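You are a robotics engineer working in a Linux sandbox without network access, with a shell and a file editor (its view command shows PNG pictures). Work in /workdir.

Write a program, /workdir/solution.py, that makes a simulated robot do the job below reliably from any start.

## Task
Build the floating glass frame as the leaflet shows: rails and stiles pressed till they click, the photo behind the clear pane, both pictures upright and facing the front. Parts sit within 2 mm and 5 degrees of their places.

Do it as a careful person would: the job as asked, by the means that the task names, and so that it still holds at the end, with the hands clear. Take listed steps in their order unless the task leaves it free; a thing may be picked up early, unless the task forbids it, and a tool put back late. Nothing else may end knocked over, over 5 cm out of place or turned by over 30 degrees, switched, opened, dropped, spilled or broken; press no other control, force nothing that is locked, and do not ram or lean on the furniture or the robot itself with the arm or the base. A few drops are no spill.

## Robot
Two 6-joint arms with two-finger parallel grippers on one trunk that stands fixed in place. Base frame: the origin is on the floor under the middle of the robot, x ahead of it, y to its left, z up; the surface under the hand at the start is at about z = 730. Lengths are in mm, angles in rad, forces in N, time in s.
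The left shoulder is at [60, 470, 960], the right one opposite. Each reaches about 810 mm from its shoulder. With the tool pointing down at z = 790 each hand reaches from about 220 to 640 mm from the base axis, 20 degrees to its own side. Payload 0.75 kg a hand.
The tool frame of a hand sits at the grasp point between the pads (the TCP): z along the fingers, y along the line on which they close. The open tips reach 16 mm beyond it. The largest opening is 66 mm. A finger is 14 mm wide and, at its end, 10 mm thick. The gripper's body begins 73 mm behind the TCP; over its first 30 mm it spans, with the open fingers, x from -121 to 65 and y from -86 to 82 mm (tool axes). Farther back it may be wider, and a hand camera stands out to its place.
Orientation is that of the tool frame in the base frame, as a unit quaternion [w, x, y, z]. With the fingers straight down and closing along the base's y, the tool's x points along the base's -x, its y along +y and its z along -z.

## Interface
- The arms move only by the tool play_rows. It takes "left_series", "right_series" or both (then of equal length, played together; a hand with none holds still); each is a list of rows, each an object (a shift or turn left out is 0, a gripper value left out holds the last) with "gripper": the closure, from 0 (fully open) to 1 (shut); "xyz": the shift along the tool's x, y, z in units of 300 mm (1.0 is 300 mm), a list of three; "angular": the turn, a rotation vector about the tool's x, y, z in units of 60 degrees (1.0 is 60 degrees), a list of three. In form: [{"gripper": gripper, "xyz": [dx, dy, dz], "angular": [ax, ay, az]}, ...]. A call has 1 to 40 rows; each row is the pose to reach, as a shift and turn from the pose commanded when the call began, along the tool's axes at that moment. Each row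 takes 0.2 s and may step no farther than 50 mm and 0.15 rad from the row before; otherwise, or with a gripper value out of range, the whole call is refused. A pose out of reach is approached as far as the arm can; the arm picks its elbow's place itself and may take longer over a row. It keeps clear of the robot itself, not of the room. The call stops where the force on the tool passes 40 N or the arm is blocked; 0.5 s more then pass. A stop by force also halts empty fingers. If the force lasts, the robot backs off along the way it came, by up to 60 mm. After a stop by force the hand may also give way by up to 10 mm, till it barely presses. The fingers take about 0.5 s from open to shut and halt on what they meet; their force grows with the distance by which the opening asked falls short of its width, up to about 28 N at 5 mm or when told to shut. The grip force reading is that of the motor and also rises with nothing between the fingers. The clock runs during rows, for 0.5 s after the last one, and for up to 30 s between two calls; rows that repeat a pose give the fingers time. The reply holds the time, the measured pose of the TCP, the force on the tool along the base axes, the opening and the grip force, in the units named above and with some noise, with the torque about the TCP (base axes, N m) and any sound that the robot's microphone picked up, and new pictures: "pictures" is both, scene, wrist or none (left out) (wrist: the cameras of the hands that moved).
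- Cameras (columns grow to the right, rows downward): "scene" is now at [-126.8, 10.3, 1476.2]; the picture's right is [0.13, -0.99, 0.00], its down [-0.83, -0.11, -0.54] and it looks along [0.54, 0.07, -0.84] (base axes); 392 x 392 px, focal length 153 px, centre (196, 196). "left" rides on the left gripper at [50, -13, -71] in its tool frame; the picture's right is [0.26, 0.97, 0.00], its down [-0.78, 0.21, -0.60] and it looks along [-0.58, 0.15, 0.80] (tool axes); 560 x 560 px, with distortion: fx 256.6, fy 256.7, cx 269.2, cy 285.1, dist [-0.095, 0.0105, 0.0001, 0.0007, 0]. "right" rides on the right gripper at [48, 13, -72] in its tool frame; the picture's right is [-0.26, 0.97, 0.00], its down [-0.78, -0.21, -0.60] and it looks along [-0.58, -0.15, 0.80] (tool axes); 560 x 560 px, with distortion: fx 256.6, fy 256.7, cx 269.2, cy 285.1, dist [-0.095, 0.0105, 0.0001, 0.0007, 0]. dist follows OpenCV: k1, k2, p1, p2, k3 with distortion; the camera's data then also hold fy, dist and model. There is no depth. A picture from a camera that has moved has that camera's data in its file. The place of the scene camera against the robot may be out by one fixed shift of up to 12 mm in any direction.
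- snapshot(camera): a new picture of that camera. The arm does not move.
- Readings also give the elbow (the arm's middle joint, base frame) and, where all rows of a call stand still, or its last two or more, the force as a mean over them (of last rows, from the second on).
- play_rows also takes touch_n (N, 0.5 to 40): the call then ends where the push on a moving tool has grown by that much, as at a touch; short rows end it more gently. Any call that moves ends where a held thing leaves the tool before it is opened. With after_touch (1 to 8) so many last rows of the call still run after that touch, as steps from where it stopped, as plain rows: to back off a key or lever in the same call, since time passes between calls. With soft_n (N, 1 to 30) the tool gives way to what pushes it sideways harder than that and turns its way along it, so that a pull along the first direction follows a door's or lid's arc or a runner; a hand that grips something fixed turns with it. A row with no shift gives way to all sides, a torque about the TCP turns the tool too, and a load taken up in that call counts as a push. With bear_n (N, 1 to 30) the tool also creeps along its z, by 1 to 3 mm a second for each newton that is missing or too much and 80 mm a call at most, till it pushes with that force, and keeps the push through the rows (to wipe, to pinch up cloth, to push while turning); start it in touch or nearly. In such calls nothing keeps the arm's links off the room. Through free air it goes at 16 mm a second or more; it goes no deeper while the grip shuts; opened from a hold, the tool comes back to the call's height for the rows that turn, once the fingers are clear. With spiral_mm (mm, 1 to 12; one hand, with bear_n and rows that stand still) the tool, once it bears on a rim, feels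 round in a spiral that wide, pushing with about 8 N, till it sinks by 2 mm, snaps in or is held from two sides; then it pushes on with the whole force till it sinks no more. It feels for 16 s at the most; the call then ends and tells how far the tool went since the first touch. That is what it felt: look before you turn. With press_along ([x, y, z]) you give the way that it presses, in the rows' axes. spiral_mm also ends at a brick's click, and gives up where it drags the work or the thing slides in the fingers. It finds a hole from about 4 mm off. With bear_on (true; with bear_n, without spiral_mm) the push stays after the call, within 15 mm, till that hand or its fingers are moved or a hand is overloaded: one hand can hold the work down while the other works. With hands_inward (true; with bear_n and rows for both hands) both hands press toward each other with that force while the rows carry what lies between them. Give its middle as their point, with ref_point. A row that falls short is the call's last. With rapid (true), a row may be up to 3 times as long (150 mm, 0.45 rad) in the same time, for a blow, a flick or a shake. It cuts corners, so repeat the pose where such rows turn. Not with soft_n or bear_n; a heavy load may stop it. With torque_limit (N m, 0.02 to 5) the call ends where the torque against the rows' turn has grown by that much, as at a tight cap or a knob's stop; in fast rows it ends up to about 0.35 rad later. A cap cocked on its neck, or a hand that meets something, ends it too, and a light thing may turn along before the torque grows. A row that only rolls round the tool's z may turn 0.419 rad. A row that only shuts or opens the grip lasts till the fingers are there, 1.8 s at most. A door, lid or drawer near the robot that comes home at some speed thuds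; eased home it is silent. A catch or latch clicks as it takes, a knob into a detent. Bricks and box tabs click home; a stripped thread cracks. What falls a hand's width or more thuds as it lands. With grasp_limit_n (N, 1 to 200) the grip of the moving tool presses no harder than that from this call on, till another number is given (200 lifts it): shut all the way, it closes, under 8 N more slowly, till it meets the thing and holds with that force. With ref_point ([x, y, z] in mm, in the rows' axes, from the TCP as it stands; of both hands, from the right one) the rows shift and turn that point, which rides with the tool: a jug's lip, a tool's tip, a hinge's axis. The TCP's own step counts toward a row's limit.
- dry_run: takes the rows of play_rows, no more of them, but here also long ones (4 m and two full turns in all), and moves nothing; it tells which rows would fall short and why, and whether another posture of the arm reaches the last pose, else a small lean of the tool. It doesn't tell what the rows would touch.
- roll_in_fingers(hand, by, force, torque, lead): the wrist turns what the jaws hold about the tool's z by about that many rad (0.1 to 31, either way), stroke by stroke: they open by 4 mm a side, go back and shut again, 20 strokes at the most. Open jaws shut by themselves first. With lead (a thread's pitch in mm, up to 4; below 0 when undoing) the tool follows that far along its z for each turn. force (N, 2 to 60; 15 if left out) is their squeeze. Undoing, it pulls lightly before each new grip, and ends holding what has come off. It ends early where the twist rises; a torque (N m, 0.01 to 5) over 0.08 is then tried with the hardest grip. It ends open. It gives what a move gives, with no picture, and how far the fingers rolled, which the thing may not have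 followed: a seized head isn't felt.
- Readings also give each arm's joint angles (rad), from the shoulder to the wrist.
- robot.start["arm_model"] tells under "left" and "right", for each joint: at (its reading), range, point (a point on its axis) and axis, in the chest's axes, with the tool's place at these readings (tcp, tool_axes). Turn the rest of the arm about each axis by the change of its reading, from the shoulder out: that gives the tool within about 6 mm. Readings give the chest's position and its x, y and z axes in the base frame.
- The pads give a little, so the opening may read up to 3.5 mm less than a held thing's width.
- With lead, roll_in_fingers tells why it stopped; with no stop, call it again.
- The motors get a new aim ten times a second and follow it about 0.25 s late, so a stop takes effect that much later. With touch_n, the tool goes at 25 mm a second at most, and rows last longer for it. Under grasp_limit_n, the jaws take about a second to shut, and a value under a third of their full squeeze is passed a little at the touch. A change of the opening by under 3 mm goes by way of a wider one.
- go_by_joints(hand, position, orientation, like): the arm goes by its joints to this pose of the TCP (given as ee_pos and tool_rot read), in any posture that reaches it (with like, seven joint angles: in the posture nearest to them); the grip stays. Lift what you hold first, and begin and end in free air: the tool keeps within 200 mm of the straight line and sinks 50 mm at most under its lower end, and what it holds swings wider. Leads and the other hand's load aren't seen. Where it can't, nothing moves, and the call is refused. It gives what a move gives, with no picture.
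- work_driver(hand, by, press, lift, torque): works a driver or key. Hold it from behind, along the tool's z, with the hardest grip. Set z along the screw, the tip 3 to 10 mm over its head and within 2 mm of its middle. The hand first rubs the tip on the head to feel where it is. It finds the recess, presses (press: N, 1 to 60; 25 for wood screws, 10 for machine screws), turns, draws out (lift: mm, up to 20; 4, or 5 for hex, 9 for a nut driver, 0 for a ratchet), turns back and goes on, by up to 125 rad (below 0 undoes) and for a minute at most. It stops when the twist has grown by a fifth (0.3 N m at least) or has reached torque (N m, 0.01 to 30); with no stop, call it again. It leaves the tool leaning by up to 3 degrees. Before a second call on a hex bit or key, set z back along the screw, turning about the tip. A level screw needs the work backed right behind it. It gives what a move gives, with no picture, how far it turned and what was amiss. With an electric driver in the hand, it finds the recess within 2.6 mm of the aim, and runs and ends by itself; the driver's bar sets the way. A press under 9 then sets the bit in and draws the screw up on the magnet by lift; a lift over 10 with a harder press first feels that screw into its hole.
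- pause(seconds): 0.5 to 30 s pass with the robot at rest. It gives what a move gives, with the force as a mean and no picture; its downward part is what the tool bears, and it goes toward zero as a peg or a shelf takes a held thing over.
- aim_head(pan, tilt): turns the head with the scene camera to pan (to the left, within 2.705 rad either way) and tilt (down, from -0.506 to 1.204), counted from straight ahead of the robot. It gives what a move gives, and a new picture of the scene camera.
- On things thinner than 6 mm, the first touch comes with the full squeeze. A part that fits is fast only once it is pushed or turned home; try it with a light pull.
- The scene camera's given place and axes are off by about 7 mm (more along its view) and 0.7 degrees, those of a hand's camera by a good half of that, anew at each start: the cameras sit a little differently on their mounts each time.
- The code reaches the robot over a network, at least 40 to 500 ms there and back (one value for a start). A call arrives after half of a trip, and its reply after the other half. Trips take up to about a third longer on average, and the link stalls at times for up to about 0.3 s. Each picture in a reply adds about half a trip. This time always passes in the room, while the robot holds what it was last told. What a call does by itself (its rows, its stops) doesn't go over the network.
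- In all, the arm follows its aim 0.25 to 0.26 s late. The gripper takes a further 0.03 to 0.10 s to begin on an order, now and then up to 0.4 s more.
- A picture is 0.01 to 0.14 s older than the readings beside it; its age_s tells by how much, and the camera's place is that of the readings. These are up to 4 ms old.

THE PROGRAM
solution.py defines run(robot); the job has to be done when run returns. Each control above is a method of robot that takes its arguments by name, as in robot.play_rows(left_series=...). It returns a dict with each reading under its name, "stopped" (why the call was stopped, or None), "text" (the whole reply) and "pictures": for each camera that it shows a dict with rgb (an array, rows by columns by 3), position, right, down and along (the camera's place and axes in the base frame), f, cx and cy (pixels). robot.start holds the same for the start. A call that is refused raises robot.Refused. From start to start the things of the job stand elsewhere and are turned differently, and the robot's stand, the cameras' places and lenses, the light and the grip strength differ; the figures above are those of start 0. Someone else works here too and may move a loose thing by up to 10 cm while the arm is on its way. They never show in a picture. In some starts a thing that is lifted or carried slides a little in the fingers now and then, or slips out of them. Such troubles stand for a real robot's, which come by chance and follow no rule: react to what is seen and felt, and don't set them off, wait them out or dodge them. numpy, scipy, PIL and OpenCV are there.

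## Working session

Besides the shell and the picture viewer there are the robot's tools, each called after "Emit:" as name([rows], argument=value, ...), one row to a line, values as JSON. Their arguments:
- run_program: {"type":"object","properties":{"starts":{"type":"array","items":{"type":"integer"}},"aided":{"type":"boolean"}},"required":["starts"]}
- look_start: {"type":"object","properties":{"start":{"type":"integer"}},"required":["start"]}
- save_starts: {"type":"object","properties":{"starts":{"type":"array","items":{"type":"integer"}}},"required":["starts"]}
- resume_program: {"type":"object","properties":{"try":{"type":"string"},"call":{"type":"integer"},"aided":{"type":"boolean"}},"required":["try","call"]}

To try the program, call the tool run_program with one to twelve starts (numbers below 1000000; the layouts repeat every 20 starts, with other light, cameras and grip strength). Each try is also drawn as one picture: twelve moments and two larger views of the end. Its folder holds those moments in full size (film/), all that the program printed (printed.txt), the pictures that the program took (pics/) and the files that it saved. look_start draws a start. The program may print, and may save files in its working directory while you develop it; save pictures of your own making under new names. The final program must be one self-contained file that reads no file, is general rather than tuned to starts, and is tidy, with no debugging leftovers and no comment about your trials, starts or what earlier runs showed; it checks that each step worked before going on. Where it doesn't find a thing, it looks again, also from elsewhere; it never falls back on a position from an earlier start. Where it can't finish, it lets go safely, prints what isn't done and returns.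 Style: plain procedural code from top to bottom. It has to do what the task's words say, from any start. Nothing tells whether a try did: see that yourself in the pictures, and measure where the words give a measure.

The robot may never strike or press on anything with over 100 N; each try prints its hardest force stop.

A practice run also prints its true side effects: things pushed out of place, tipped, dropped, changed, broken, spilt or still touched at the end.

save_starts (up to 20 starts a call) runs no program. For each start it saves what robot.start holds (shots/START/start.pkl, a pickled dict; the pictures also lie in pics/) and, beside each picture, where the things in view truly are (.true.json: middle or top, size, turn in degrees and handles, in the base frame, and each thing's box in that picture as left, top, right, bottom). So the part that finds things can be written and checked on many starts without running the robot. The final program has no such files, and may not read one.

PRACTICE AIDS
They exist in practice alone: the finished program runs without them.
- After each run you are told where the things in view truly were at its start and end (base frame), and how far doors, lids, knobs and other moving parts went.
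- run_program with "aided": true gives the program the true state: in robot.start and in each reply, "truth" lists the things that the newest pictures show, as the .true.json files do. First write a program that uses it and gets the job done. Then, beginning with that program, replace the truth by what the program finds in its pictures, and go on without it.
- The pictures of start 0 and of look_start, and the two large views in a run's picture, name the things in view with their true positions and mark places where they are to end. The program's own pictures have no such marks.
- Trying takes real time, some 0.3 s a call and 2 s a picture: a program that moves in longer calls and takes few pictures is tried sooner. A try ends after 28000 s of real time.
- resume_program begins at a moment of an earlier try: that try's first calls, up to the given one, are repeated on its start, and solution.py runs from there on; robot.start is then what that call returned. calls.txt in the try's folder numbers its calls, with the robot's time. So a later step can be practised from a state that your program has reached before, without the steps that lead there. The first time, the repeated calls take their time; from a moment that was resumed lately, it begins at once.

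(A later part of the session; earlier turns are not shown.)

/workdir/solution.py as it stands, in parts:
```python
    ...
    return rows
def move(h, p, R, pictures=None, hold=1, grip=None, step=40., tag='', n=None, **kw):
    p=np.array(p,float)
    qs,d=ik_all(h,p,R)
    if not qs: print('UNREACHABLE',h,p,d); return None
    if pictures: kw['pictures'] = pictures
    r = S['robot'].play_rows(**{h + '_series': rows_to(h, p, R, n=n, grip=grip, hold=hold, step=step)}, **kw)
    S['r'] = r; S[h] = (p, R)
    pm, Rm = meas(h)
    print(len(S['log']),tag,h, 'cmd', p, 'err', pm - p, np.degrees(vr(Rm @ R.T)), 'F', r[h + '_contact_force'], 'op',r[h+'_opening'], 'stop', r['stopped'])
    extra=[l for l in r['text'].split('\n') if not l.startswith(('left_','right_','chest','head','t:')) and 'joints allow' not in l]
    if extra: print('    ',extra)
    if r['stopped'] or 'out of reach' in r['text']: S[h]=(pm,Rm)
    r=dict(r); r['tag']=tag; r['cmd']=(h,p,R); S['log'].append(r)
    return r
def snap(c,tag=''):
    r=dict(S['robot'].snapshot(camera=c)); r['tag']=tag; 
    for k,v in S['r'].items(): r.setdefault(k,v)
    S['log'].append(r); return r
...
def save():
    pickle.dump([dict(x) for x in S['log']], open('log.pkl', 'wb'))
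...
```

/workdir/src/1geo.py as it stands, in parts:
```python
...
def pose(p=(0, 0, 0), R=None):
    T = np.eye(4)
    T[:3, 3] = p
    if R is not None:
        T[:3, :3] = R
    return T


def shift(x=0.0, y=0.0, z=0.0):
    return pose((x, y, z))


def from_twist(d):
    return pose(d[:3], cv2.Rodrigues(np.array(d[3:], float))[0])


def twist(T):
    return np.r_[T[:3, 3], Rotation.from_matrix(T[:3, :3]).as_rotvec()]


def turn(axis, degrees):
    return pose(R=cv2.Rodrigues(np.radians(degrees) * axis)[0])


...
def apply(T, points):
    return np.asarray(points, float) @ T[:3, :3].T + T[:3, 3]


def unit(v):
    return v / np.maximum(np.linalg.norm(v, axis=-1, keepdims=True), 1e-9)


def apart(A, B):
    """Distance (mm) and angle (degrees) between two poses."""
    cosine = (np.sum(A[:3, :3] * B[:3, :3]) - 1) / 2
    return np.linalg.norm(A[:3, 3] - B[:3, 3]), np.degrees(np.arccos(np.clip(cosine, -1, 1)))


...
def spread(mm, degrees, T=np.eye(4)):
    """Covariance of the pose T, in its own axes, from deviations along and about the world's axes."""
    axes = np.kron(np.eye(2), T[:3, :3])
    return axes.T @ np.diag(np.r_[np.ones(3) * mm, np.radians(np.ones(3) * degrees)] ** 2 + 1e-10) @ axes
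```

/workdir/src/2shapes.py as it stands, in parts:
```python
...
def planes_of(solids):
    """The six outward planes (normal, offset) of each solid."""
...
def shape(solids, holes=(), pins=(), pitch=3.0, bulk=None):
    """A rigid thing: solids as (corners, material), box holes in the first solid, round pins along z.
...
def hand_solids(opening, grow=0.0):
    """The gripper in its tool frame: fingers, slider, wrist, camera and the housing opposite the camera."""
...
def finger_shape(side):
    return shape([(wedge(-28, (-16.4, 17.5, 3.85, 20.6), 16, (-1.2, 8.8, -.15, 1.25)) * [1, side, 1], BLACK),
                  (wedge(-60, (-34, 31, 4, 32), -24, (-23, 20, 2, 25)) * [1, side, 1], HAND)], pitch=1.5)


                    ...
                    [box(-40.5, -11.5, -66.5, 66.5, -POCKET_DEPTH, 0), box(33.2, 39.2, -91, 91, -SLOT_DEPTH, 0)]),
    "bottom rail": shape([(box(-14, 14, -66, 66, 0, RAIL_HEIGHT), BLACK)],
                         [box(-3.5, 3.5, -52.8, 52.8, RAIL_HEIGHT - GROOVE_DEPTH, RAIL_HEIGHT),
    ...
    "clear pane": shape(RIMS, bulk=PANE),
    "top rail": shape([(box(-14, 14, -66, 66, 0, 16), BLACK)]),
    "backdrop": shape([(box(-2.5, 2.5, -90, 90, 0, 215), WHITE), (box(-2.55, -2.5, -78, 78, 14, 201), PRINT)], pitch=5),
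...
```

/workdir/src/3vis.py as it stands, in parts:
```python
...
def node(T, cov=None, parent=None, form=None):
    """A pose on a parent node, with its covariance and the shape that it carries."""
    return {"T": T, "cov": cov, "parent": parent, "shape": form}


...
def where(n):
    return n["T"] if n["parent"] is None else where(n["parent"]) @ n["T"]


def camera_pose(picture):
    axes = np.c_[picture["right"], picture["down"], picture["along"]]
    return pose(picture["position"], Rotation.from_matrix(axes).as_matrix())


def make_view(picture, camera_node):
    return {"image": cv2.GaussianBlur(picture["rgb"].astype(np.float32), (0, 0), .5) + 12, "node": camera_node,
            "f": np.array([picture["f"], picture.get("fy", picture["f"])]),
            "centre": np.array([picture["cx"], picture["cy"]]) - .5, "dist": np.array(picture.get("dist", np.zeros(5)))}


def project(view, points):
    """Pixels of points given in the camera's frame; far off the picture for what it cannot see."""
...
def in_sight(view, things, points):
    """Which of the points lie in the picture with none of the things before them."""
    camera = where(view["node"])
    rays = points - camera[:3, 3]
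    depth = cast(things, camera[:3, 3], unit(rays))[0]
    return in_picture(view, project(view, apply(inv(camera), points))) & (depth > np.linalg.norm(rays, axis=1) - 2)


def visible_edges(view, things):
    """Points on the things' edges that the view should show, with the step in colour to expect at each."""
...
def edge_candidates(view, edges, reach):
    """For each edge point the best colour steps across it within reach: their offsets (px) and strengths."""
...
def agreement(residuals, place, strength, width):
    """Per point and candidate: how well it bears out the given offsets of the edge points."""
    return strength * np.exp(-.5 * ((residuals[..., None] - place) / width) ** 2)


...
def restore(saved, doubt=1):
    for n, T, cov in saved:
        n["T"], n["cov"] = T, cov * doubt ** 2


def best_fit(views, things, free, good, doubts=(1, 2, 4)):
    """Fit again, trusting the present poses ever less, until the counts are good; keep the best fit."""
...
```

```bash
cd /workdir/src && cat > 4arm.py <<'E'

# ---------------------------------------------------------------- the arms: geometry and what is learnt of it

SHOULDERS = {"left": shift(60, 470, 960), "right": shift(60, -470, 960)}
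LINKS = [(2, 0, 0), (1, 0, 0), (1, 60, 300), (2, 0, 300), (1, 0, 0), (2, 0, 0)]    # axis, offset along x and z
UPPER_ARM, FOREARM, TOOL = np.hypot(60, 300), 300, shift(z=199.8)
LOWEST, HIGHEST = np.array([-1.9, -1.3, .42, -2.85, .28, -2.85]), np.array([1.9, 1.12, 2.75, 2.85, 2.05, 2.85])
WORK_CENTRE = shift(500, 0, 760)
# How an arm may differ from its readings: joint offsets, bending under its weight, joint errors that change on the
# way, the pose of its stand against the plinth, and the pose of the tool on the wrist.
WANDER = np.radians([.1, .12, .15, .3, .3, .3])
ARM_DOUBT = np.r_[np.radians([.7, .7, .9, 2, 2, 3]), np.radians([0, .3, .5, 1.5, 1.5, 0]), WANDER,
                  12, 12, 4, np.radians([.1, .1, 1.2]), 3, 3, 3, np.radians([1, 1, 1])] + 1e-6
ARM, THING = {}, {}


def frames(geometry, q):
    """The frames of the six joints and of the tool."""
    T, poses = geometry[0], []
    for (axis, x, z), c, s in zip(LINKS, np.cos(q), np.sin(q)):
        T = T @ np.array([[c, -s, 0, x], [s, c, 0, 0], [0, 0, 1, z], [0, 0, 0, 1]] if axis == 2 else
                         [[c, 0, s, x], [0, 1, 0, 0], [-s, 0, c, z], [0, 0, 0, 1]])
        poses.append(T)
    return poses + [T @ geometry[1]]


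def angles(geometry, T):
    """The joint angles that put the tool at T, or as near to it as the arm reaches."""
    T = inv(geometry[0]) @ T @ inv(geometry[1])
    x, y, z = T[:3, 3]
    reach = min(np.sqrt(x * x + y * y + z * z), UPPER_ARM + FOREARM - .01)
    upper, lower = (np.arccos(np.clip((a * a + reach * reach - b * b) / (2 * a * reach), -1, 1))
                    for a, b in ((UPPER_ARM, FOREARM), (FOREARM, UPPER_ARM)))
    heading, lean = np.arctan2(y, x), np.arctan2(np.hypot(x, y), z)
    M = (turn(Z, np.degrees(heading)) @ turn(Y, np.degrees(lean + lower))).T @ T
    shoulder = lean - upper - np.arctan2(60, 300)
    return np.array([heading, shoulder, lean + lower - shoulder, np.arctan2(M[1, 2], M[0, 2]),
                     np.arccos(np.clip(M[2, 2], -1, 1)), np.arctan2(M[2, 1], -M[2, 0])])


def nominal(hand):
    return SHOULDERS[hand], TOOL


def learnt(hand, errors):
    return WORK_CENTRE @ from_twist(errors[18:24]) @ inv(WORK_CENTRE) @ SHOULDERS[hand], TOOL @ from_twist(errors[24:])


def bend(hand, q, errors):
    """True joint angles less those that are read."""
    joints = frames(nominal(hand), q)
    weight = apply(joints[-1], [0, 0, -110])
    load = [np.cross(weight - T[:3, 3], -Z) @ T[:3, axis] / 300 for T, (axis, _, _) in zip(joints, LINKS)]
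    return errors[:6] + errors[6:12] * load + errors[12:18]


def as_read(hand, q):
    read = q
    for _ in range(3):
        read = q - bend(hand, read, ARM[hand]["errors"])
    return read


def true_tool(hand, errors):
    read = ARM[hand]["read"]
    return frames(learnt(hand, errors), read + bend(hand, read, errors))[-1]


def tool(hand):
    return ARM[hand]["tool"]["T"]


def posture(hand, T):
    """True joint angles for a tool pose, or None where it is not well within reach."""
    q = angles(ARM[hand]["geometry"], T)
    return q if (q > LOWEST).all() and (q < HIGHEST).all() else None


def take_reading(hand, T=None):
    """Bring an arm's true posture up to date, with a newly read tool pose if there is one."""
    arm = ARM[hand]
    if T is not None:
        read = angles(nominal(hand), T)
        keep = np.exp(-np.abs(read - arm.get("read", read)).sum() / 1.5)
        fade = np.r_[np.ones(12), np.full(6, keep), np.ones(12)]
        arm["read"], arm["errors"], arm["doubt"] = read, arm["errors"] * fade, arm["doubt"] * np.outer(fade, fade)
        arm["doubt"][12:18, 12:18] += np.diag(WANDER ** 2) * (1 - keep ** 2)
    arm["geometry"] = learnt(hand, arm["errors"])
    arm["q"] = arm["read"] + bend(hand, arm["read"], arm["errors"])
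    arm["tool"]["T"] = frames(arm["geometry"], arm["q"])[-1]


def predict_tool(hand):
    """Give the tool's node the covariance that the arm's errors imply; return their effect on the tool."""
    arm = ARM[hand]
    arm["doubt"] += np.diag(np.r_[np.zeros(12), WANDER * .15, .1, .1, .05, 0, 0, 2e-4, np.zeros(6)] ** 2)
    back = inv(tool(hand))
    effect = np.stack([twist(back @ true_tool(hand, arm["errors"] + 1e-4 * e)) / 1e-4 for e in np.eye(30)], axis=1)
    arm["tool"]["cov"] = effect @ arm["doubt"] @ effect.T + spread(.02, .01)
    return effect, arm["tool"]["cov"]


def learn_arm(hand, effect, prior):
    """Kalman step: take over into the arm's errors what the pictures made of the tool's node."""
    arm = ARM[hand]
    gain = arm["doubt"] @ effect.T @ np.linalg.inv(prior)
    for _ in range(3):
        arm["errors"] = arm["errors"] + gain @ twist(inv(true_tool(hand, arm["errors"])) @ tool(hand))
    arm["doubt"] = arm["doubt"] - gain @ (prior - arm["tool"]["cov"]) @ gain.T
    take_reading(hand)


# ---------------------------------------------------------------- keeping clear of things


def body(solids):
    """Solids made ready for distance queries: their planes, and points along their edges."""
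    ends = np.array(solids)[:, CORNER_PAIRS].reshape(-1, 2, 3)
    counts = np.minimum(np.linalg.norm(ends[:, 0] - ends[:, 1], axis=1) // 14, 14).astype(int) + 2
    edge = np.repeat(np.arange(len(ends)), counts)
    share = (np.arange(len(edge)) - (np.cumsum(counts) - counts)[edge]) / (counts[edge] - 1)
    points = ends[edge, 0] + share[:, None] * (ends[edge, 1] - ends[edge, 0])
    return planes_of(solids).transpose(1, 0, 2).astype(np.float32), np.unique(points, axis=0)


def distance(points, planes):
    """A lower bound on the least distance between some points and some solids."""
    if not len(points):
        return np.inf
    return float((planes[..., :3] @ points.T.astype(np.float32) - planes[..., 3:]).max(0).min())


def held(hand):
    return [name for name, thing in THING.items() if thing["parent"] is ARM[hand]["tool"]]


def bulk(name, T=None):
    return [apply(where(THING[name]) if T is None else T, solid) for solid in SHAPES[name]["bulk"]]


def carried(hand):
    """The hand and what it holds, in the tool's frame."""
    return hand_solids(ARM[hand]["opening"]) + [s for name in held(hand) for s in bulk(name, THING[name]["T"])]


def arm_solids(hand, q):
    joints = frames(ARM[hand]["geometry"], q)
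    return [apply(joints[1], box(-45, 105, -45, 45, 0, 345)), apply(joints[2], box(-45, 45, -45, 45, 0, 335))] + \
           [apply(joints[-1], solid) for solid in carried(hand)]


def surroundings(without=()):
    """The robot's own stand, the table, the leaflet, whatever lies beside the board, and the things not in a hand."""
    solids = [box(-400, 190, -650, 650, 0, 836), box(-260, -100, -70, 70, 0, 1600)]
    solids += [apply(T, box(-190, 70, -70, 70, -130, 45)) for T in SHOULDERS.values()]
    solids.append(box(0, 1500, -1500, 1500, 0, BOARD_TOP - 9))
    if "board" in THING:
        beyond = [box(250, 900, -1500, 1500, -9, 275), box(50, 900, -1500, -450, -9, 45)]
        solids += [apply(where(THING["board"]), solid) for solid in beyond]
    return solids + [s for name in THING if name not in [*without, *held("left"), *held("right")] for s in bulk(name)]


def obstacles(hand, without=(), extra=()):
    return body(surroundings(without) + arm_solids(OTHER[hand], ARM[OTHER[hand]]["q"]) + list(extra))


def clearance(hand, q, mover, world):
    """The least distance between the world and the arm with the mover on its wrist."""
    joints = frames(ARM[hand]["geometry"], q)
    near = apply(inv(joints[-1]), world[1])
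    forearm = joints[2][:3, 3] + np.outer(np.arange(7) * 50, joints[2][:3, 2])
    return min(distance(apply(joints[-1], mover[1]), world[0]), distance(forearm, world[0]) - 50,
               distance(near[np.sum(near * near, axis=1) < 290 ** 2], mover[0]))


def way_length(a, b):
    return float(np.linalg.norm((a - b) * [550, 550, 400, 170, 230, 140]))


def route(hand, goal, margin=30):
    """A short way of postures to the goal that gains room as it leaves either end; None if there is none."""
    arm = ARM[hand]
    mover, world = body(carried(hand)), obstacles(hand)
    stops = [arm["q"], goal]
    room = [clearance(hand, q, mover, world) for q in stops]
    for q in stops[:2] * 40:
        T = frames(arm["geometry"], q)[-1]
        out = shift(*RNG.normal([-15, 0, 70], [35, 35, 55])) @ T @ shift(z=-RNG.uniform(0, 70))
        stops.append(posture(hand, out) if RNG.random() < .7 else
                     np.clip((stops[0] + goal) / 2 + RNG.normal([0, -.3, 0, 0, .1, 0], .35), LOWEST, HIGHEST))
    stops = [q for q in stops if q is not None]
    known = {}

    def is_free(leg):
        if leg not in known:
            a, b = stops[leg[0]], stops[leg[1]]
            samples = np.linspace(a, b, int(way_length(a, b) / 22) + 2)[1:]
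            known[leg] = all(clearance(hand, q, mover, world) >=
                             min(margin, *(r - 3 + .1 * way_length(q, end) for r, end in zip(room, stops)))
                             for q in samples[RNG.permutation(len(samples))])
        return known[leg]

    length = np.array([[way_length(a, b) for b in stops] for a in stops])
    ways = [(0, *via, 1) for n in range(3) for via in itertools.permutations(range(2, len(stops)), n)]
    for way in sorted(ways, key=lambda w: sum(length[leg] + 30 for leg in zip(w, w[1:]))):
        legs = list(zip(way, way[1:]))
        if all(known.get(leg, True) for leg in legs) and all(map(is_free, legs[::2] + legs[1::2])):
            return [stops[k] for k in way]
    return None


# ---------------------------------------------------------------- moving

ROBOT = {}


class Trouble(Exception):
    """A step did not work out."""


def call(control, **arguments):
    """Use one of the robot's controls and take its readings."""
    reply = getattr(ROBOT["robot"], control)(**arguments)
    note_readings(reply)
    return reply


def note_readings(reply):
    for hand in HANDS:
        if hand + "_ee_pos" in reply:
            w, x, y, z = reply[hand + "_tool_rot"]
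            take_reading(hand, pose(reply[hand + "_ee_pos"], Rotation.from_quat([x, y, z, w]).as_matrix()))
            ARM[hand]["opening"] = reply[hand + "_opening"]


def lead(hand, read, side):
    """How far the command must lie beyond a posture, against sag and friction, when the joints turn to this side."""
    reach = np.hypot(*(frames(nominal(hand), read)[-1] - SHOULDERS[hand])[:2, 3])
    return np.radians([0, (290 - reach) / 370, .3, 0, -.15, 0] + side * [.14, .45 + reach / 880, .3, .2, .25, .33])


def play(hand, postures, ease=True, touching=False, **options):
    """Lead the arm through true postures, one a row. With ease the joints end unstrained, so that they do not creep."""
    arm = ARM[hand]
    commands, last, side = [arm["command"]], arm["read"], arm["side"]
    for read in [as_read(hand, q) for q in postures]:
        turning = np.abs(read - last) > np.radians([.03, .04, .05, .12, .12, .12])
        side, last = np.where(turning, np.sign(read - last), side), np.where(turning, read, last)
        commands.append(read + lead(hand, read, side))
    strain = side * (.4 if ease else 1)
    if ease:
        commands += [commands[-1], read + lead(hand, read, strain)]
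    poses = [frames(nominal(hand), commands[0])[-1]]
    for a, b in zip(commands, commands[1:]):
        mm, degrees = apart(poses[-1], frames(nominal(hand), b)[-1])
        parts = int(max(mm / 46, degrees / 7.8, np.abs(b - a).max() / .25)) + 1
        poses += [frames(nominal(hand), q)[-1] for q in np.linspace(a, b, parts + 1)[1:]]
    for first in range(0, len(poses) - 1, 40):
        steps = [twist(inv(poses[first]) @ T) for T in poses[first + 1:first + 41]]
        rows = [{"xyz": (d[:3] / 300).tolist(), "angular": (d[3:] / (np.pi / 3)).tolist()} for d in steps]
        reply = call("play_rows", **{hand + "_series": rows}, **options)
        if reply["stopped"] or "out of reach" in reply["text"]:
            arm["command"], arm["side"] = arm["read"] + lead(hand, arm["read"], 0 * side), side
            return reply
    arm["command"] = commands[-1] if touching else arm["read"] + lead(hand, arm["read"], strain)
    arm["side"] = side
    return reply


def paced(hand, stops, pace):
    """Postures along a way, a row apart, that start and end slowly."""
    fine = np.vstack([np.linspace(a, b, 10, endpoint=False) for a, b in zip(stops, stops[1:])] + [stops[-1]])
    poses = [frames(ARM[hand]["geometry"], q)[-1] for q in fine]
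    cost = np.cumsum([0] + [np.max(np.divide(apart(a, b), [pace, pace / 6])) + 1e-6 for a, b in zip(poses, poses[1:])])
    t = np.linspace(0, 1, int(1.2 * cost[-1]) + 3)[1:]
    at = (t - .25 * np.sin(2 * np.pi * t) / (2 * np.pi)) * cost[-1]
    return np.stack([np.interp(at, cost, joint) for joint in fine.T], axis=1)


def travel(hand, goal):
    """Go to a posture through free air."""
    stops = route(hand, goal) or route(hand, goal, 15)
    if stops is None:
        raise Trouble(f"the {hand} arm finds no free way")
    reply = play(hand, paced(hand, stops, 34 if held(hand) else 42))
    if reply["stopped"]:
        raise Trouble(f"the {hand} arm was stopped: {reply['stopped']}")


def glide(hand, goal, pace=12.0, **options):
    """Take the tool along a straight line, by pace mm a row."""
    start = tool(hand)
    d = twist(inv(start) @ goal)
    rows = int(np.max(np.divide(apart(start, goal), [pace, pace / 4]))) + 1
    return play(hand, [angles(ARM[hand]["geometry"], start @ from_twist(d * (k + 1) / rows)) for k in range(rows)],
                **options)


def settle(hand, goal, spots=((0, 0, 0),), within=(1, 1, 1.5), tries=4):
    """Correct the tool in free air till some spots (in its frame) are within so many mm along x, y and z."""
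    for _ in range(tries):
        if (np.abs(apply(tool(hand), spots) - apply(goal, spots)) < within).all():
            return True
        glide(hand, goal)
    return bool((np.abs(apply(tool(hand), spots) - apply(goal, spots)) < within).all())


def set_grip(hand, opening, **options):
    return call("play_rows", **{hand + "_series": [{"gripper": float(np.clip(1 - opening / 66, 0, 1))}]}, **options)

E
cat > 5see.py <<'E'

# ---------------------------------------------------------------- looking


def calibrate_camera(hand, picture):
    """Where the camera truly sits on the hand, from the two fingers in its picture."""
    fingers = [node(shift(y=side * ARM[hand]["opening"] / 2), form=finger_shape(side)) for side in (-1, 1)]
    s = -1 if hand == "left" else 1
    axes = {"right": [-s * .256, .967, 0], "down": [-.776, -s * .205, -.598], "along": [-.577, -s * .153, .802]}
    camera = node(camera_pose({"position": [48.4, s * 12.9, -72.1], **axes}), spread((5, 5, 7), .3))
    best_fit([make_view(picture, camera)], fingers, [camera], lambda c: c[:, 0].sum() > .75 * c[:, 1].sum(),
             (1, 1, 1, 1.3, 1.3, 1.6))
    ARM[hand]["camera"] = node(camera["T"], parent=ARM[hand]["tool"])
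    ARM[hand]["mount as read"] = inv(frames(nominal(hand), ARM[hand]["read"])[-1]) @ camera_pose(picture)
    ARM[hand]["view"] = make_view(picture, ARM[hand]["camera"])


def robot_nodes():
    """The robot, as things that hide others."""
    nodes = [node(np.eye(4), form=shape([(s, HAND) for s in surroundings()[:4]]))]
    for hand, arm in ARM.items():
        links = [apply(inv(tool(hand)), solid) for solid in arm_solids(hand, arm["q"])[:2]]
        nodes.append(node(np.eye(4), None, arm["tool"],
                          shape([(s, HAND) for s in hand_solids(arm["opening"], 1.5) + links])))
    return nodes


def loosen(name, mm, degrees):
    """Allow for a thing having moved: anyhow in a hand, else on the surface that bears it."""
    thing = THING[name]
    flat = 1 if thing["parent"] is not None else np.array([1, 1, .1])
    thing["cov"] = thing["cov"] + spread(mm * flat, degrees * (1.1 - flat if np.ndim(flat) else 1), where(thing))


def shows(count):
    """Whether enough of a thing's expected edge points were found."""
    return count[0] >= 15 and count[0] >= .5 * count[1]


def snapshots(hands):
    for hand in hands:
        picture = call("snapshot", camera=hand)["pictures"][hand]
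        take_reading(hand, camera_pose(picture) @ inv(ARM[hand]["mount as read"]))
        ARM[hand]["view"] = make_view(picture, ARM[hand]["camera"])
    return [ARM[hand]["view"] for hand in hands]


def interpret(views, wanted=()):
    """Fit arms and things to the views. Returns, by name, the found and the expected edge points of each thing."""
    names = list(THING)
    for name in names:
        loosen(name, *((.3, .3) if name in held("left") + held("right") else (.1, .05)))
    priors = {hand: predict_tool(hand) for hand in HANDS}
    before = {name: save([THING[name]]) for name in names}
    free = [ARM[hand]["tool"] for hand in HANDS] + [THING[name] for name in names if name != "plinth"]

    def good(counts):
        return shows(counts.sum(0)) and all(shows(counts[names.index(name)]) for name in wanted)

    counts = best_fit(views, list(THING.values()) + robot_nodes(), free, good, (1, 1.5, 2.5, 4))
    for name, count in zip(names, counts):
        if not shows(count):
            restore(before[name])
    for hand in HANDS:
        if shows(counts.sum(0)) and counts[:, 0].sum() > 60:
            learn_arm(hand, *priors[hand])
        take_reading(hand)
    return dict(zip(names, counts))


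def look(hands, wanted=()):
    """Take new pictures with these hands. Returns whether they show the wanted things where they were expected."""
    counts = interpret(snapshots(hands), wanted)
    return all(shows(counts[name]) for name in wanted)


def dark_patches(view, hiding, region, size, patch, count):
    """Poses of the rectangles of a given size that stand out darkest in a level region, best first."""
    cell = 4
    xs, ys = (np.arange(-s / 2, s / 2, cell) for s in size)
    grid = np.stack([*np.meshgrid(xs, ys, indexing="ij"), np.zeros((len(xs), len(ys)))], axis=2)
    points = apply(region, grid.reshape(-1, 3))
    pixels = project(view, apply(inv(where(view["node"])), points)).reshape(len(xs), len(ys), 2).astype(np.float32)
    light = np.log(cv2.remap(view["image"][..., :2].mean(2), pixels, None, cv2.INTER_LINEAR, borderValue=1))
    seen = in_sight(view, hiding, points).reshape(light.shape)
    if seen.sum() < 100:
        return []
    light[~seen] = np.median(light[seen])
    half = int(np.hypot(*patch) / 2 + 24) // cell
    offsets = np.stack(np.mgrid[-half:half + 1, -half:half + 1], axis=2) * cell
    yaws, scores = np.arange(-90, 90, 5), []
    for yaw in yaws:
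        local = offsets @ turn(Z, yaw)[:2, :2]
        beyond = (np.abs(local) - np.divide(patch, 2)).max(2)
        rim = (beyond > 6) & (beyond < 22)
        means = [cv2.filter2D(light, -1, (m / m.sum()).astype(np.float32))
                 for m in (beyond < 0, rim & (local[..., 0] > 0), rim & (local[..., 0] < 0))]
        scores.append(np.minimum(means[1], means[2]) - means[0])
    best, turned = np.max(scores, axis=0), np.argmax(scores, axis=0)
    found = []
    while len(found) < count and best.max() > .1:
        at = np.unravel_index(best.argmax(), best.shape)
        T = pose(grid[at]) @ turn(Z, yaws[turned[at]])
        found.append(region @ T)
        best[(np.abs(apply(inv(T), grid)[..., :2]) < np.multiply(patch, .8) + 6).all(2)] = 0
    return found


def find_kit(picture):
    """Find the plinth and the board with its stands in a picture of the scene camera."""
    view, tries = make_view(picture, node(camera_pose(picture))), []
    hiding, top = robot_nodes(), BOARD_TOP + PLINTH_HEIGHT
    for T in dark_patches(view, hiding, shift(520, 0, top), (640, 1000), (110, 220), 4) * 2:
        kit = {"plinth": node(T, spread((8, 8, 6), (.3, .3, 3)), form=SHAPES["plinth"])}
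        kit["board"] = node(shift(-50, 0, -PLINTH_HEIGHT), spread((15, 15, .1), (0, 0, 1.5)), kit["plinth"],
                            SHAPES["board"])
        for name, (x, y) in STANDS.items():
            kit[name] = node(shift(x, y, 4) @ turn(Y, -1.2), spread((.7, 2, .5), (.2, 1.2, .4)), kit["board"], SHAPES[name])
        counts = fit([view], list(kit.values()) + hiding, [kit["plinth"], kit["board"]])
        tries.append((counts[:2, 0].sum(), shows(counts[0]), kit))
    _, found, kit = max(tries, key=lambda t: t[0], default=(0, False, None))
    if found:
        T = kit["plinth"]["T"]
        kit["plinth"]["T"] = shift(T[0, 3], T[1, 3], top) @ turn(Z, np.degrees(np.arctan2(T[1, 0], T[0, 0])))
        kit["board"].update(T=where(kit["board"]), parent=None, cov=spread((6, 6, .3), (.05, .05, 1)))
        THING.update(kit)
    return found


def lying_poses(name):
    """The ways in which a black part may lie, with its long side along y, about its middle on the board."""
    if name in RAILS:
        return [np.eye(4)]
    return [shift(z=14) @ turn(Z, yaw) @ turn(Y, -90) @ shift(z=-STILE_LENGTH / 2) for yaw in (90, -90)]


def find_black_parts(view, names):
    """Search a view of the board for rails and stiles that are not in THING. Returns the names of those found."""
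    board = where(THING["board"])
    others = [thing for name, thing in THING.items() if name not in names] + robot_nodes()
    options = []
    for k, patch in enumerate(dark_patches(view, others, board @ shift(z=14), (400, 850), (30, 134), len(names) + 2)):
        for name in dict.fromkeys(STILES[0] if n in STILES else n for n in names):
            for lie in lying_poses(name):
                T = patch @ shift(z=-14) @ lie
                part = node(T, spread((7, 7, .4), (.3, .3, 4), T), form=SHAPES[name])
                found, expected = fit([view], [part] + others, [part])[0]
                if found > 40 and found > .65 * expected:
                    options.append((found - 2 * (expected - found), k, name, part))
    taken = {}
    for _, k, kind, part in sorted(options, key=lambda option: -option[0]):
        wanting = [n for n in names if n not in taken and SHAPES[n] is SHAPES[kind]]
        if wanting and k not in taken.values():
            taken[wanting[0]], THING[wanting[0]] = k, part
    return list(taken)


def view_from(hand, T):
    """The view that the hand's camera would have with the tool at T, and the hand that would be in it."""
    base = node(T, spread(2, .7))
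    return ({**ARM[hand]["view"], "node": node(ARM[hand]["camera"]["T"], parent=base)},
            node(np.eye(4), None, base, ARM[hand]["open hand"]))


def go_and_face(hand, spot, distances, worth, extra=()):
    """Take an empty hand to where its camera gets the view of a spot that is worth the most."""
    if ARM[hand]["opening"] < 60:
        set_grip(hand, 66)
    mover, world = body(carried(hand)), obstacles(hand, extra=extra)
    candidates = [ARM[hand]["q"]]
    for _ in range(2500):
        T = pose(spot) @ aim(RNG.uniform(-180, 180), RNG.uniform(0, 85), RNG.uniform(-180, 180))
        candidates.append(posture(hand, T @ shift(RNG.uniform(-10, 60), 0, -RNG.uniform(*distances))))
    candidates = [q for q in candidates if q is not None]
    candidates.sort(key=lambda q: way_length(q, ARM[hand]["q"]) * RNG.uniform(.3, 1))
    free = list(itertools.islice((q for q in candidates if clearance(hand, q, mover, world) > 30), 40))
    if not free:
        raise Trouble(f"the {hand} hand finds no place to look from")
    scores = [worth(*view_from(hand, frames(ARM[hand]["geometry"], q)[-1])) - way_length(q, ARM[hand]["q"]) / 5000
              for q in free]
    best = free[int(np.argmax(scores))]
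    if best is not ARM[hand]["q"]:
        travel(hand, best)


def overlook(hand, spot, radius):
    """Go to where the hand's camera shows the board around a spot, and the plinth with it."""
    area = np.asarray(spot) + radius * np.c_[RNG.uniform(-1, 1, (80, 2)), np.zeros(80)]
    anchor = apply(where(THING["plinth"]), SHAPES["plinth"]["points"][::12] * [1, 1, 0])
    hiding = list(THING.values()) + robot_nodes()[2 - HANDS.index(hand):][:1]

    def worth(view, own_hand):
        steep = -unit(spot - where(view["node"])[:3, 3])[2]
        return (in_sight(view, hiding + [own_hand], area).mean() + .4 * steep +
                .4 * in_sight(view, hiding + [own_hand], anchor).mean())

    go_and_face(hand, spot, (170, 260), worth)


def survey(names, spot, radius=130):
    """Search for black parts around a spot, with the nearer empty hand."""
    hands = [hand for hand in HANDS if not held(hand)]
    hand = min(hands, key=lambda h: np.linalg.norm(SHOULDERS[h][:3, 3] - spot))
    overlook(hand, spot, radius)
    views = snapshots([hand])
    interpret(views)
    return find_black_parts(views[0], names)


def get_bearings(robot):
    """Calibrate the cameras and find every part."""
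    ROBOT["robot"] = robot
    THING.clear()
    for hand in HANDS:
        ARM[hand] = {"errors": np.zeros(30), "doubt": np.diag(ARM_DOUBT ** 2), "tool": node(np.eye(4)),
                     "side": np.zeros(6), "open hand": shape([(s, HAND) for s in hand_solids(66, 1.5)])}
    note_readings(robot.start)
    for hand in HANDS:
        ARM[hand]["command"] = ARM[hand]["read"] + lead(hand, ARM[hand]["read"], np.zeros(6))
        calibrate_camera(hand, robot.start["pictures"][hand])
    if not find_kit(robot.start["pictures"]["scene"]):
        raise Trouble("the plinth is not to be seen")
    for x, y, wanted in [(-60, 240, ["bottom rail"]), (-60, -260, [*STILES, "top rail"])]:
        survey([name for name in (*RAILS, *STILES) if name not in THING], apply(where(THING["board"]), [x, y, 15]))

E
cd /workdir && cat > build.py <<'E'
import sys,glob
src=''.join(open(f).read() for f in sorted(glob.glob('/workdir/src/[0-9]*.py')))
src=src.rstrip('\n')+'\n'
if __name__=='__main__':
    extra=''.join(open('/workdir/dev/'+a+'.py').read() for a in sys.argv[1:])
    open('/workdir/solution.py','w').write(src+extra); compile(src+extra,'s','exec'); print(src.count('\n'),'lines')
E
cat > dev/off.py <<'E'
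# offline helpers: exec(open('dev/off.py').read())
import sys,pickle,time,json
sys.path.append('/workdir'); import build
exec(build.src)
np.set_printoptions(precision=2,suppress=True,linewidth=220)
def tw(T):
    d=twist(T); return np.r_[d[:3],np.degrees(d[3:])].round(2)
def sd(n):
    d=np.sqrt(np.diag(n['cov'])); return np.r_[d[:3],np.degrees(d[3:])].round(2)
def montage(ims,path,w=3):
    ims=list(ims); w=min(w,len(ims))
    ims=[cv2.resize(i,ims[0].shape[1::-1]) for i in ims]
    while len(ims)%w: ims.append(np.zeros_like(ims[0]))
    cv2.imwrite(path,np.vstack([np.hstack(ims[i:i+w]) for i in range(0,len(ims),w)]))
def overlay(view, things, scale=1.5, gamma=0.75, text=''):
    im=np.clip(view['image']-12,0,255)[...,::-1]
    im=(255*(im/255)**gamma).astype(np.uint8)
    im=cv2.resize(im,None,fx=scale,fy=scale,interpolation=cv2.INTER_CUBIC)
    e=visible_edges(view,things)
    if len(e['owner']):
        pl,st=edge_candidates(view,e,3)
        ok=agreement(np.zeros(len(pl)),pl,st,.8).max(1)>.2
        for p,o,s in zip(e['pixels'],ok,e['signed']):
            q=((p+.5)*scale-.5)*16
            cv2.circle(im,(int(q[0]),int(q[1])),12,((0,255,0) if s else (255,255,0)) if o else ((0,0,255) if s else (255,0,255)),-1,cv2.LINE_AA,4)
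    if view['image'].shape[0]>=560:
        R=where(view['node'])[:3,:3]; k=int(np.round(np.degrees(np.arctan2(R[2,0],-R[2,1]))/90))%4
        im=np.ascontiguousarray(np.rot90(im,k))
    cv2.putText(im,text,(5,18),0,0.55,(0,255,255),1)
    return im
E
cat > dev/b1.py <<'E'
exec(open('dev/off.py').read())
class R: pass
survey=lambda *a:None
ims=[]
for n in range(20):
    r=R(); r.start=pickle.load(open(f'shots/{n}/start.pkl','rb')); t=time.time()
    try: get_bearings(r)
    except Trouble as e: print(n,e); continue
    T=[x for c in ('scene','left','right') for x in json.load(open(f'shots/{n}/pics/000_{c}.true.json'))['things']]
    b=[x for x in T if 'backdrop' in x['name']][0]['centre']; P=np.array([b[0]-63,b[1]+255,759])
    print(n,'%.1fs'%(time.time()-t),tw(inv(pose(P))@THING['plinth']['T'])[[0,1,5]],tw(inv(THING['plinth']['T'])@THING['board']['T'])[[0,1,5]],[ARM[h]['camera']['T'][:3,3] for h in HANDS])
    p=r.start['pictures']['scene']
    ims.append(overlay(make_view(p,node(camera_pose(p))),list(THING.values())+robot_nodes(),2)[200:560,150:650])
montage(ims,'pics/a.png',4)
E
python dev/b1.py
```

```text
0 the plinth is not to be seen
1 3.9s [-104.4  -224.59  -10.1 ] [-24.65  16.72   0.5 ] [array([ 46.38,  -9.16, -65.82]), array([ 48.2 ,  11.89, -67.11])]
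2 3.9s [-11.41 215.09   4.66] [-73.83  -0.75  -0.1 ] [array([ 50.43, -10.07, -72.95]), array([ 43.02,  14.05, -66.96])]
3 the plinth is not to be seen
4 the plinth is not to be seen
5 3.7s [-3.29 -9.09  0.37] [-50.26   2.91   1.22] [array([ 46.94,  -9.42, -69.51]), array([ 43.63,  13.12, -63.41])]
6 the plinth is not to be seen
7 the plinth is not to be seen
8 5.3s [-2.11  1.64 -0.26] [-48.73  -0.83   1.06] [array([ 51.16, -11.21, -75.69]), array([ 48.87,  14.83, -71.78])]
9 4.7s [-0.37 11.43  0.79] [-48.46  -2.44   0.24] [array([ 53.14,  -9.29, -81.04]), array([ 44.66,   8.81, -70.05])]
10 4.5s [-2.8  -8.47  0.25] [-49.08  -1.93   1.25] [array([ 47.76, -10.17, -70.76]), array([ 46.22,  14.38, -67.47])]
11 3.9s [-109.54 -196.52   86.78] [-55.62  10.83   0.4 ] [array([ 47.38, -15.78, -69.97]), array([ 51.27,  13.45, -80.09])]
12 3.5s [ -87.75 -191.34  -89.33] [0.9  7.51 1.3 ] [array([ 42.78, -13.7 , -63.91]), array([ 48.8 ,   9.5 , -70.43])]
13 the plinth is not to be seen
14 the plinth is not to be seen
15 the plinth is not to be seen
16 3.4s [ -85.7  -212.56  -88.65] [-18.8   15.66   0.62] [array([ 44.27,  -7.11, -65.86]), array([ 50.78,  11.99, -71.3 ])]
17 the plinth is not to be seen
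18 the plinth is not to be seen
19 2.9s [-103.8  -195.37  -90.58] [-17.02  -5.61   1.34] [array([ 45.78, -12.78, -71.19]), array([ 48.87,  11.83, -70.64])]
```

```bash
cd /workdir && python - <<'E'
import re
s=open('src/5see.py').read()
s=s.replace('def dark_patches(view, hiding, region, size, patch, count):\n    """Poses of the rectangles of a given size that stand out darkest in a level region, best first."""','def dark_patches(view, hiding, region, size, patch, colour, count):\n    """Poses of the rectangles of a given size that stand out darkest in a colour in a level region, best first."""')
s=s.replace('light = np.log(cv2.remap(view["image"][..., :2].mean(2), pixels, None, cv2.INTER_LINEAR, borderValue=1))','light = cv2.remap(np.log(view["image"]) @ np.float32(colour), pixels, None, cv2.INTER_LINEAR)')
s=s.replace('(110, 220), 4) * 2','(110, 220), (-1, 2.5, -1), 4) * 2').replace('(400, 850), (30, 134), len(names) + 2)','(400, 850), (30, 134), (1, .5, -.5),\n                                           len(names) + 2)')
s=s.replace('''        means = [cv2.filter2D(light, -1, (m / m.sum()).astype(np.float32))
                 for m in (beyond < 0, rim & (local[..., 0] > 0), rim & (local[..., 0] < 0))]
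        scores.append(np.minimum(means[1], means[2]) - means[0])''','''        inside, *sides = (cv2.filter2D(light, -1, (m / m.sum()).astype(np.float32))
                          for m in (beyond < 0, rim & (local[..., 0] > 0), rim & (local[..., 0] < 0)))
        scores.append((np.min(sides, axis=0) + np.mean(sides, axis=0)) / 2 - inside)''')
open('src/5see.py','w').write(s)
E
cat > dev/b2.py <<'E'
exec(open('dev/off.py').read())
class R: pass
survey=lambda *a:None
fk_=find_kit
def find_kit(p):
    view=make_view(p,node(camera_pose(p)))
    print(n,[tw(inv(pose(P))@T)[[0,1,5]].round() for T in dark_patches(view,robot_nodes(),shift(520,0,759),(640,1000),(110,220),(-1,2.5,-1),4)])
    return fk_(p)
calibrate_camera=lambda *a:None
ims=[]
for n in range(20):
    r=R(); r.start=pickle.load(open(f'shots/{n}/start.pkl','rb')); t=time.time()
    T=[x for c in ('scene','left','right') for x in json.load(open(f'shots/{n}/pics/000_{c}.true.json'))['things']]
    b=[x for x in T if 'backdrop' in x['name']][0]['centre']; P=np.array([b[0]-63,b[1]+255,759])
    try: get_bearings(r)
    except Trouble as e: print(n,e); continue
    print('     %.1fs'%(time.time()-t),tw(inv(pose(P))@THING['plinth']['T'])[[0,1,5]],tw(inv(THING['plinth']['T'])@THING['board']['T'])[[0,1,5]])
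    p=r.start['pictures']['scene']
    ims.append(overlay(make_view(p,node(camera_pose(p))),list(THING.values())+robot_nodes(),2)[200:560,150:650])
montage(ims,'pics/a.png',4)
E
python dev/b2.py
```

```text
0 [array([1., 6., 0.]), array([-23., 274., -65.]), array([-131.,  446.,  -90.]), array([ 265., -138.,   -5.])]
0 the plinth is not to be seen
1 [array([-9.,  4.,  0.]), array([-45., 268., -75.]), array([ -97., -192.,   85.]), array([227., -92.,  10.])]
     3.5s [ -92.49 -191.18   86.  ] [-46.43  -0.02  -0.12]
2 [array([ 1., 10.,  5.]), array([ 341., -106.,   30.]), array([-27., 274., -55.]), array([-139.,  446.,  -90.])]
     3.8s [15.18 10.24  0.7 ] [-49.13   0.62  -0.12]
3 [array([-131.,  446.,  -90.]), array([-7.,  6.,  0.]), array([-119., -226.,  -20.]), array([  93., -286.,   70.])]
3 the plinth is not to be seen
4 [array([-3., 14.,  0.]), array([-27., 274., -70.]), array([-139.,  446.,  -90.]), array([ -95., -186.,  -90.])]
4 the plinth is not to be seen
5 [array([-11., -14.,   0.]), array([ 261., -130.,  -10.]), array([-55., 246., -80.]), array([-135.,  446.,  -90.])]
     4.0s [ -3.18 -12.22   0.38] [-50.26   6.06   1.22]
6 [array([-17.,   4.,   0.]), array([ 311., -116.,  -90.]), array([-65., 264., -65.]), array([-325., -600.,    0.])]
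     4.1s [-331.41 -593.63    0.7 ] [-70.17 -17.55   0.35]
7 [array([ -7., -10.,   0.]), array([-55., 242., -90.]), array([-135.,  446.,  -90.]), array([ -99., -210.,  -90.])]
     3.7s [-120.21 -216.9   -90.15] [-25.7  -21.03   1.14]
8 [array([-15.,  -2.,   0.]), array([-139.,  250.,  -90.]), array([-103., -198.,  -90.]), array([  77., -650.,  -90.])]
     5.1s [-2.04 -1.46 -0.24] [-48.76   2.26   1.05]
9 [array([-9.,  8.,  0.]), array([ 311., -132.,  -90.]), array([-105.,  264.,  -90.]), array([-101., -188.,  -90.])]
     4.8s [-0.33  8.3   0.76] [-48.47   0.64   0.27]
10 [array([-3., -8.,  0.]), array([ 233., -128.,  -15.]), array([-131.,  428.,  -90.]), array([ -95., -212.,  -90.])]
     4.8s [-2.58 -8.49  0.26] [-49.21  -1.96   1.24]
11 [array([5., 0., 0.]), array([ 253., -116.,  -20.]), array([ -87., -200.,  -90.]), array([-135.,  232.,    0.])]
     4.2s [-107.47 -202.08  -89.67] [-42.55   4.08   0.29]
12 [array([-19.,  -4.,   0.]), array([-51., 248., -70.]), array([-107., -200.,  -90.]), array([ 197., -120.,   75.])]
     4.2s [-45.38 253.96 -60.49] [-59.01 -13.96  -0.42]
13 [array([  1., -10.,   0.]), array([-143.,  446.,  -90.]), array([-75., 246., -75.]), array([-295.,  138.,    0.])]
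13 the plinth is not to be seen
14 [array([-11.,   2.,   0.]), array([-51., 254., -70.]), array([ -91., -198.,  -90.]), array([ 273., -178.,  -20.])]
     4.0s [-33.27 265.14 -70.85] [-64.76  14.2   -1.29]
15 [array([-11.,  -2.,   0.]), array([-119., -234.,  -15.]), array([ 237., -126.,  -10.]), array([-51., 250., -70.])]
15 the plinth is not to be seen
16 [array([-21., -12.,   0.]), array([ 227., -124.,  -10.]), array([-109., -208.,  -90.]), array([-161.,  220.,    0.])]
     4.1s [-129.67 -216.7   -88.36] [-21.24 -11.65   1.36]
17 [array([-15.,   4.,   0.]), array([-147., -196.,   80.]), array([-67., 248., -90.]), array([-75., 496.,  -5.])]
     4.0s [-50.46 237.62 -89.45] [-14.07   3.11   0.78]
18 [array([-3., 18.,  0.]), array([-131.,  446.,  -90.]), array([-103., -226.,  -15.]), array([ 113., -306.,   60.])]
18 the plinth is not to be seen
19 [array([-19.,  10.,   0.]), array([-107., -190.,  -90.]), array([-131.,  446.,  -90.]), array([ 145., -550.,  -90.])]
     4.0s [-103.93 -199.52  -91.82] [-17.09  -4.22   1.08]
```

```bash
cd /workdir && cat > dev/b2.py <<'E'
exec(open('dev/off.py').read())
class R: pass
survey=lambda *a:None
f0=fit
def fit(views,things,free):
    c=f0(views,things,free); global k
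    if k==0: ims.append(overlay(views[0],things,4,text=str(n))[450:1050,400:1250]); print(n,c[:5].tolist(),tw(inv(pose(P))@free[0]['T']),tw(free[1]['T']))
    k+=1
    return c
calibrate_camera=lambda *a:None
ims=[]
for n in (0,3,4,7,12,15):
    r=R(); r.start=pickle.load(open(f'shots/{n}/start.pkl','rb')); t=time.time(); k=0
    T=[x for c in ('scene','left','right') for x in json.load(open(f'shots/{n}/pics/000_{c}.true.json'))['things']]
    b=[x for x in T if 'backdrop' in x['name']][0]['centre']; P=np.array([b[0]-63,b[1]+255,759])
    try: get_bearings(r)
    except Trouble as e: print(n,e); continue
montage(ims,'pics/a.png',2)
E
python dev/b2.py
```

```text
0 [[0, 0], [0, 0], [0, 0], [0, 0], [15, 15]] [ 3.41  6.    1.53  0.    0.01 -0.09] [-41.54   0.   -20.     0.     0.    -0.02]
0 the plinth is not to be seen
3 [[0.0, 0.0], [0.0, 0.0], [0.0, 0.0], [0.0, 0.0], [0.0, 0.0]] [-131.  446.    0.    0.    0.  -90.] [-50.   0. -20.   0.   0.   0.]
3 the plinth is not to be seen
4 [[0, 0], [11, 11], [0, 0], [0, 0], [0, 0]] [-0.79 15.31  0.96  0.   -0.01 -0.43] [-42.25   4.61 -20.     0.    -0.    -0.07]
4 the plinth is not to be seen
7 [[0, 0], [13, 13], [0, 0], [0, 0], [0, 0]] [-4.89 -9.98  0.37  0.   -0.01  0.38] [-42.57   0.01 -20.     0.    -0.     0.1 ]
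12 [[0, 0], [16, 17], [0, 0], [0, 0], [0, 0]] [-18.26  -6.15  -2.23  -0.    -0.03  -2.19] [-47.29  -7.51 -20.    -0.    -0.    -0.61]
15 [[0, 0], [1, 1], [0, 0], [0, 0], [0, 0]] [-10.37  -2.02   0.1    0.01  -0.    -1.41] [-47.77  -0.02 -20.     0.    -0.    -0.35]
15 the plinth is not to be seen
```

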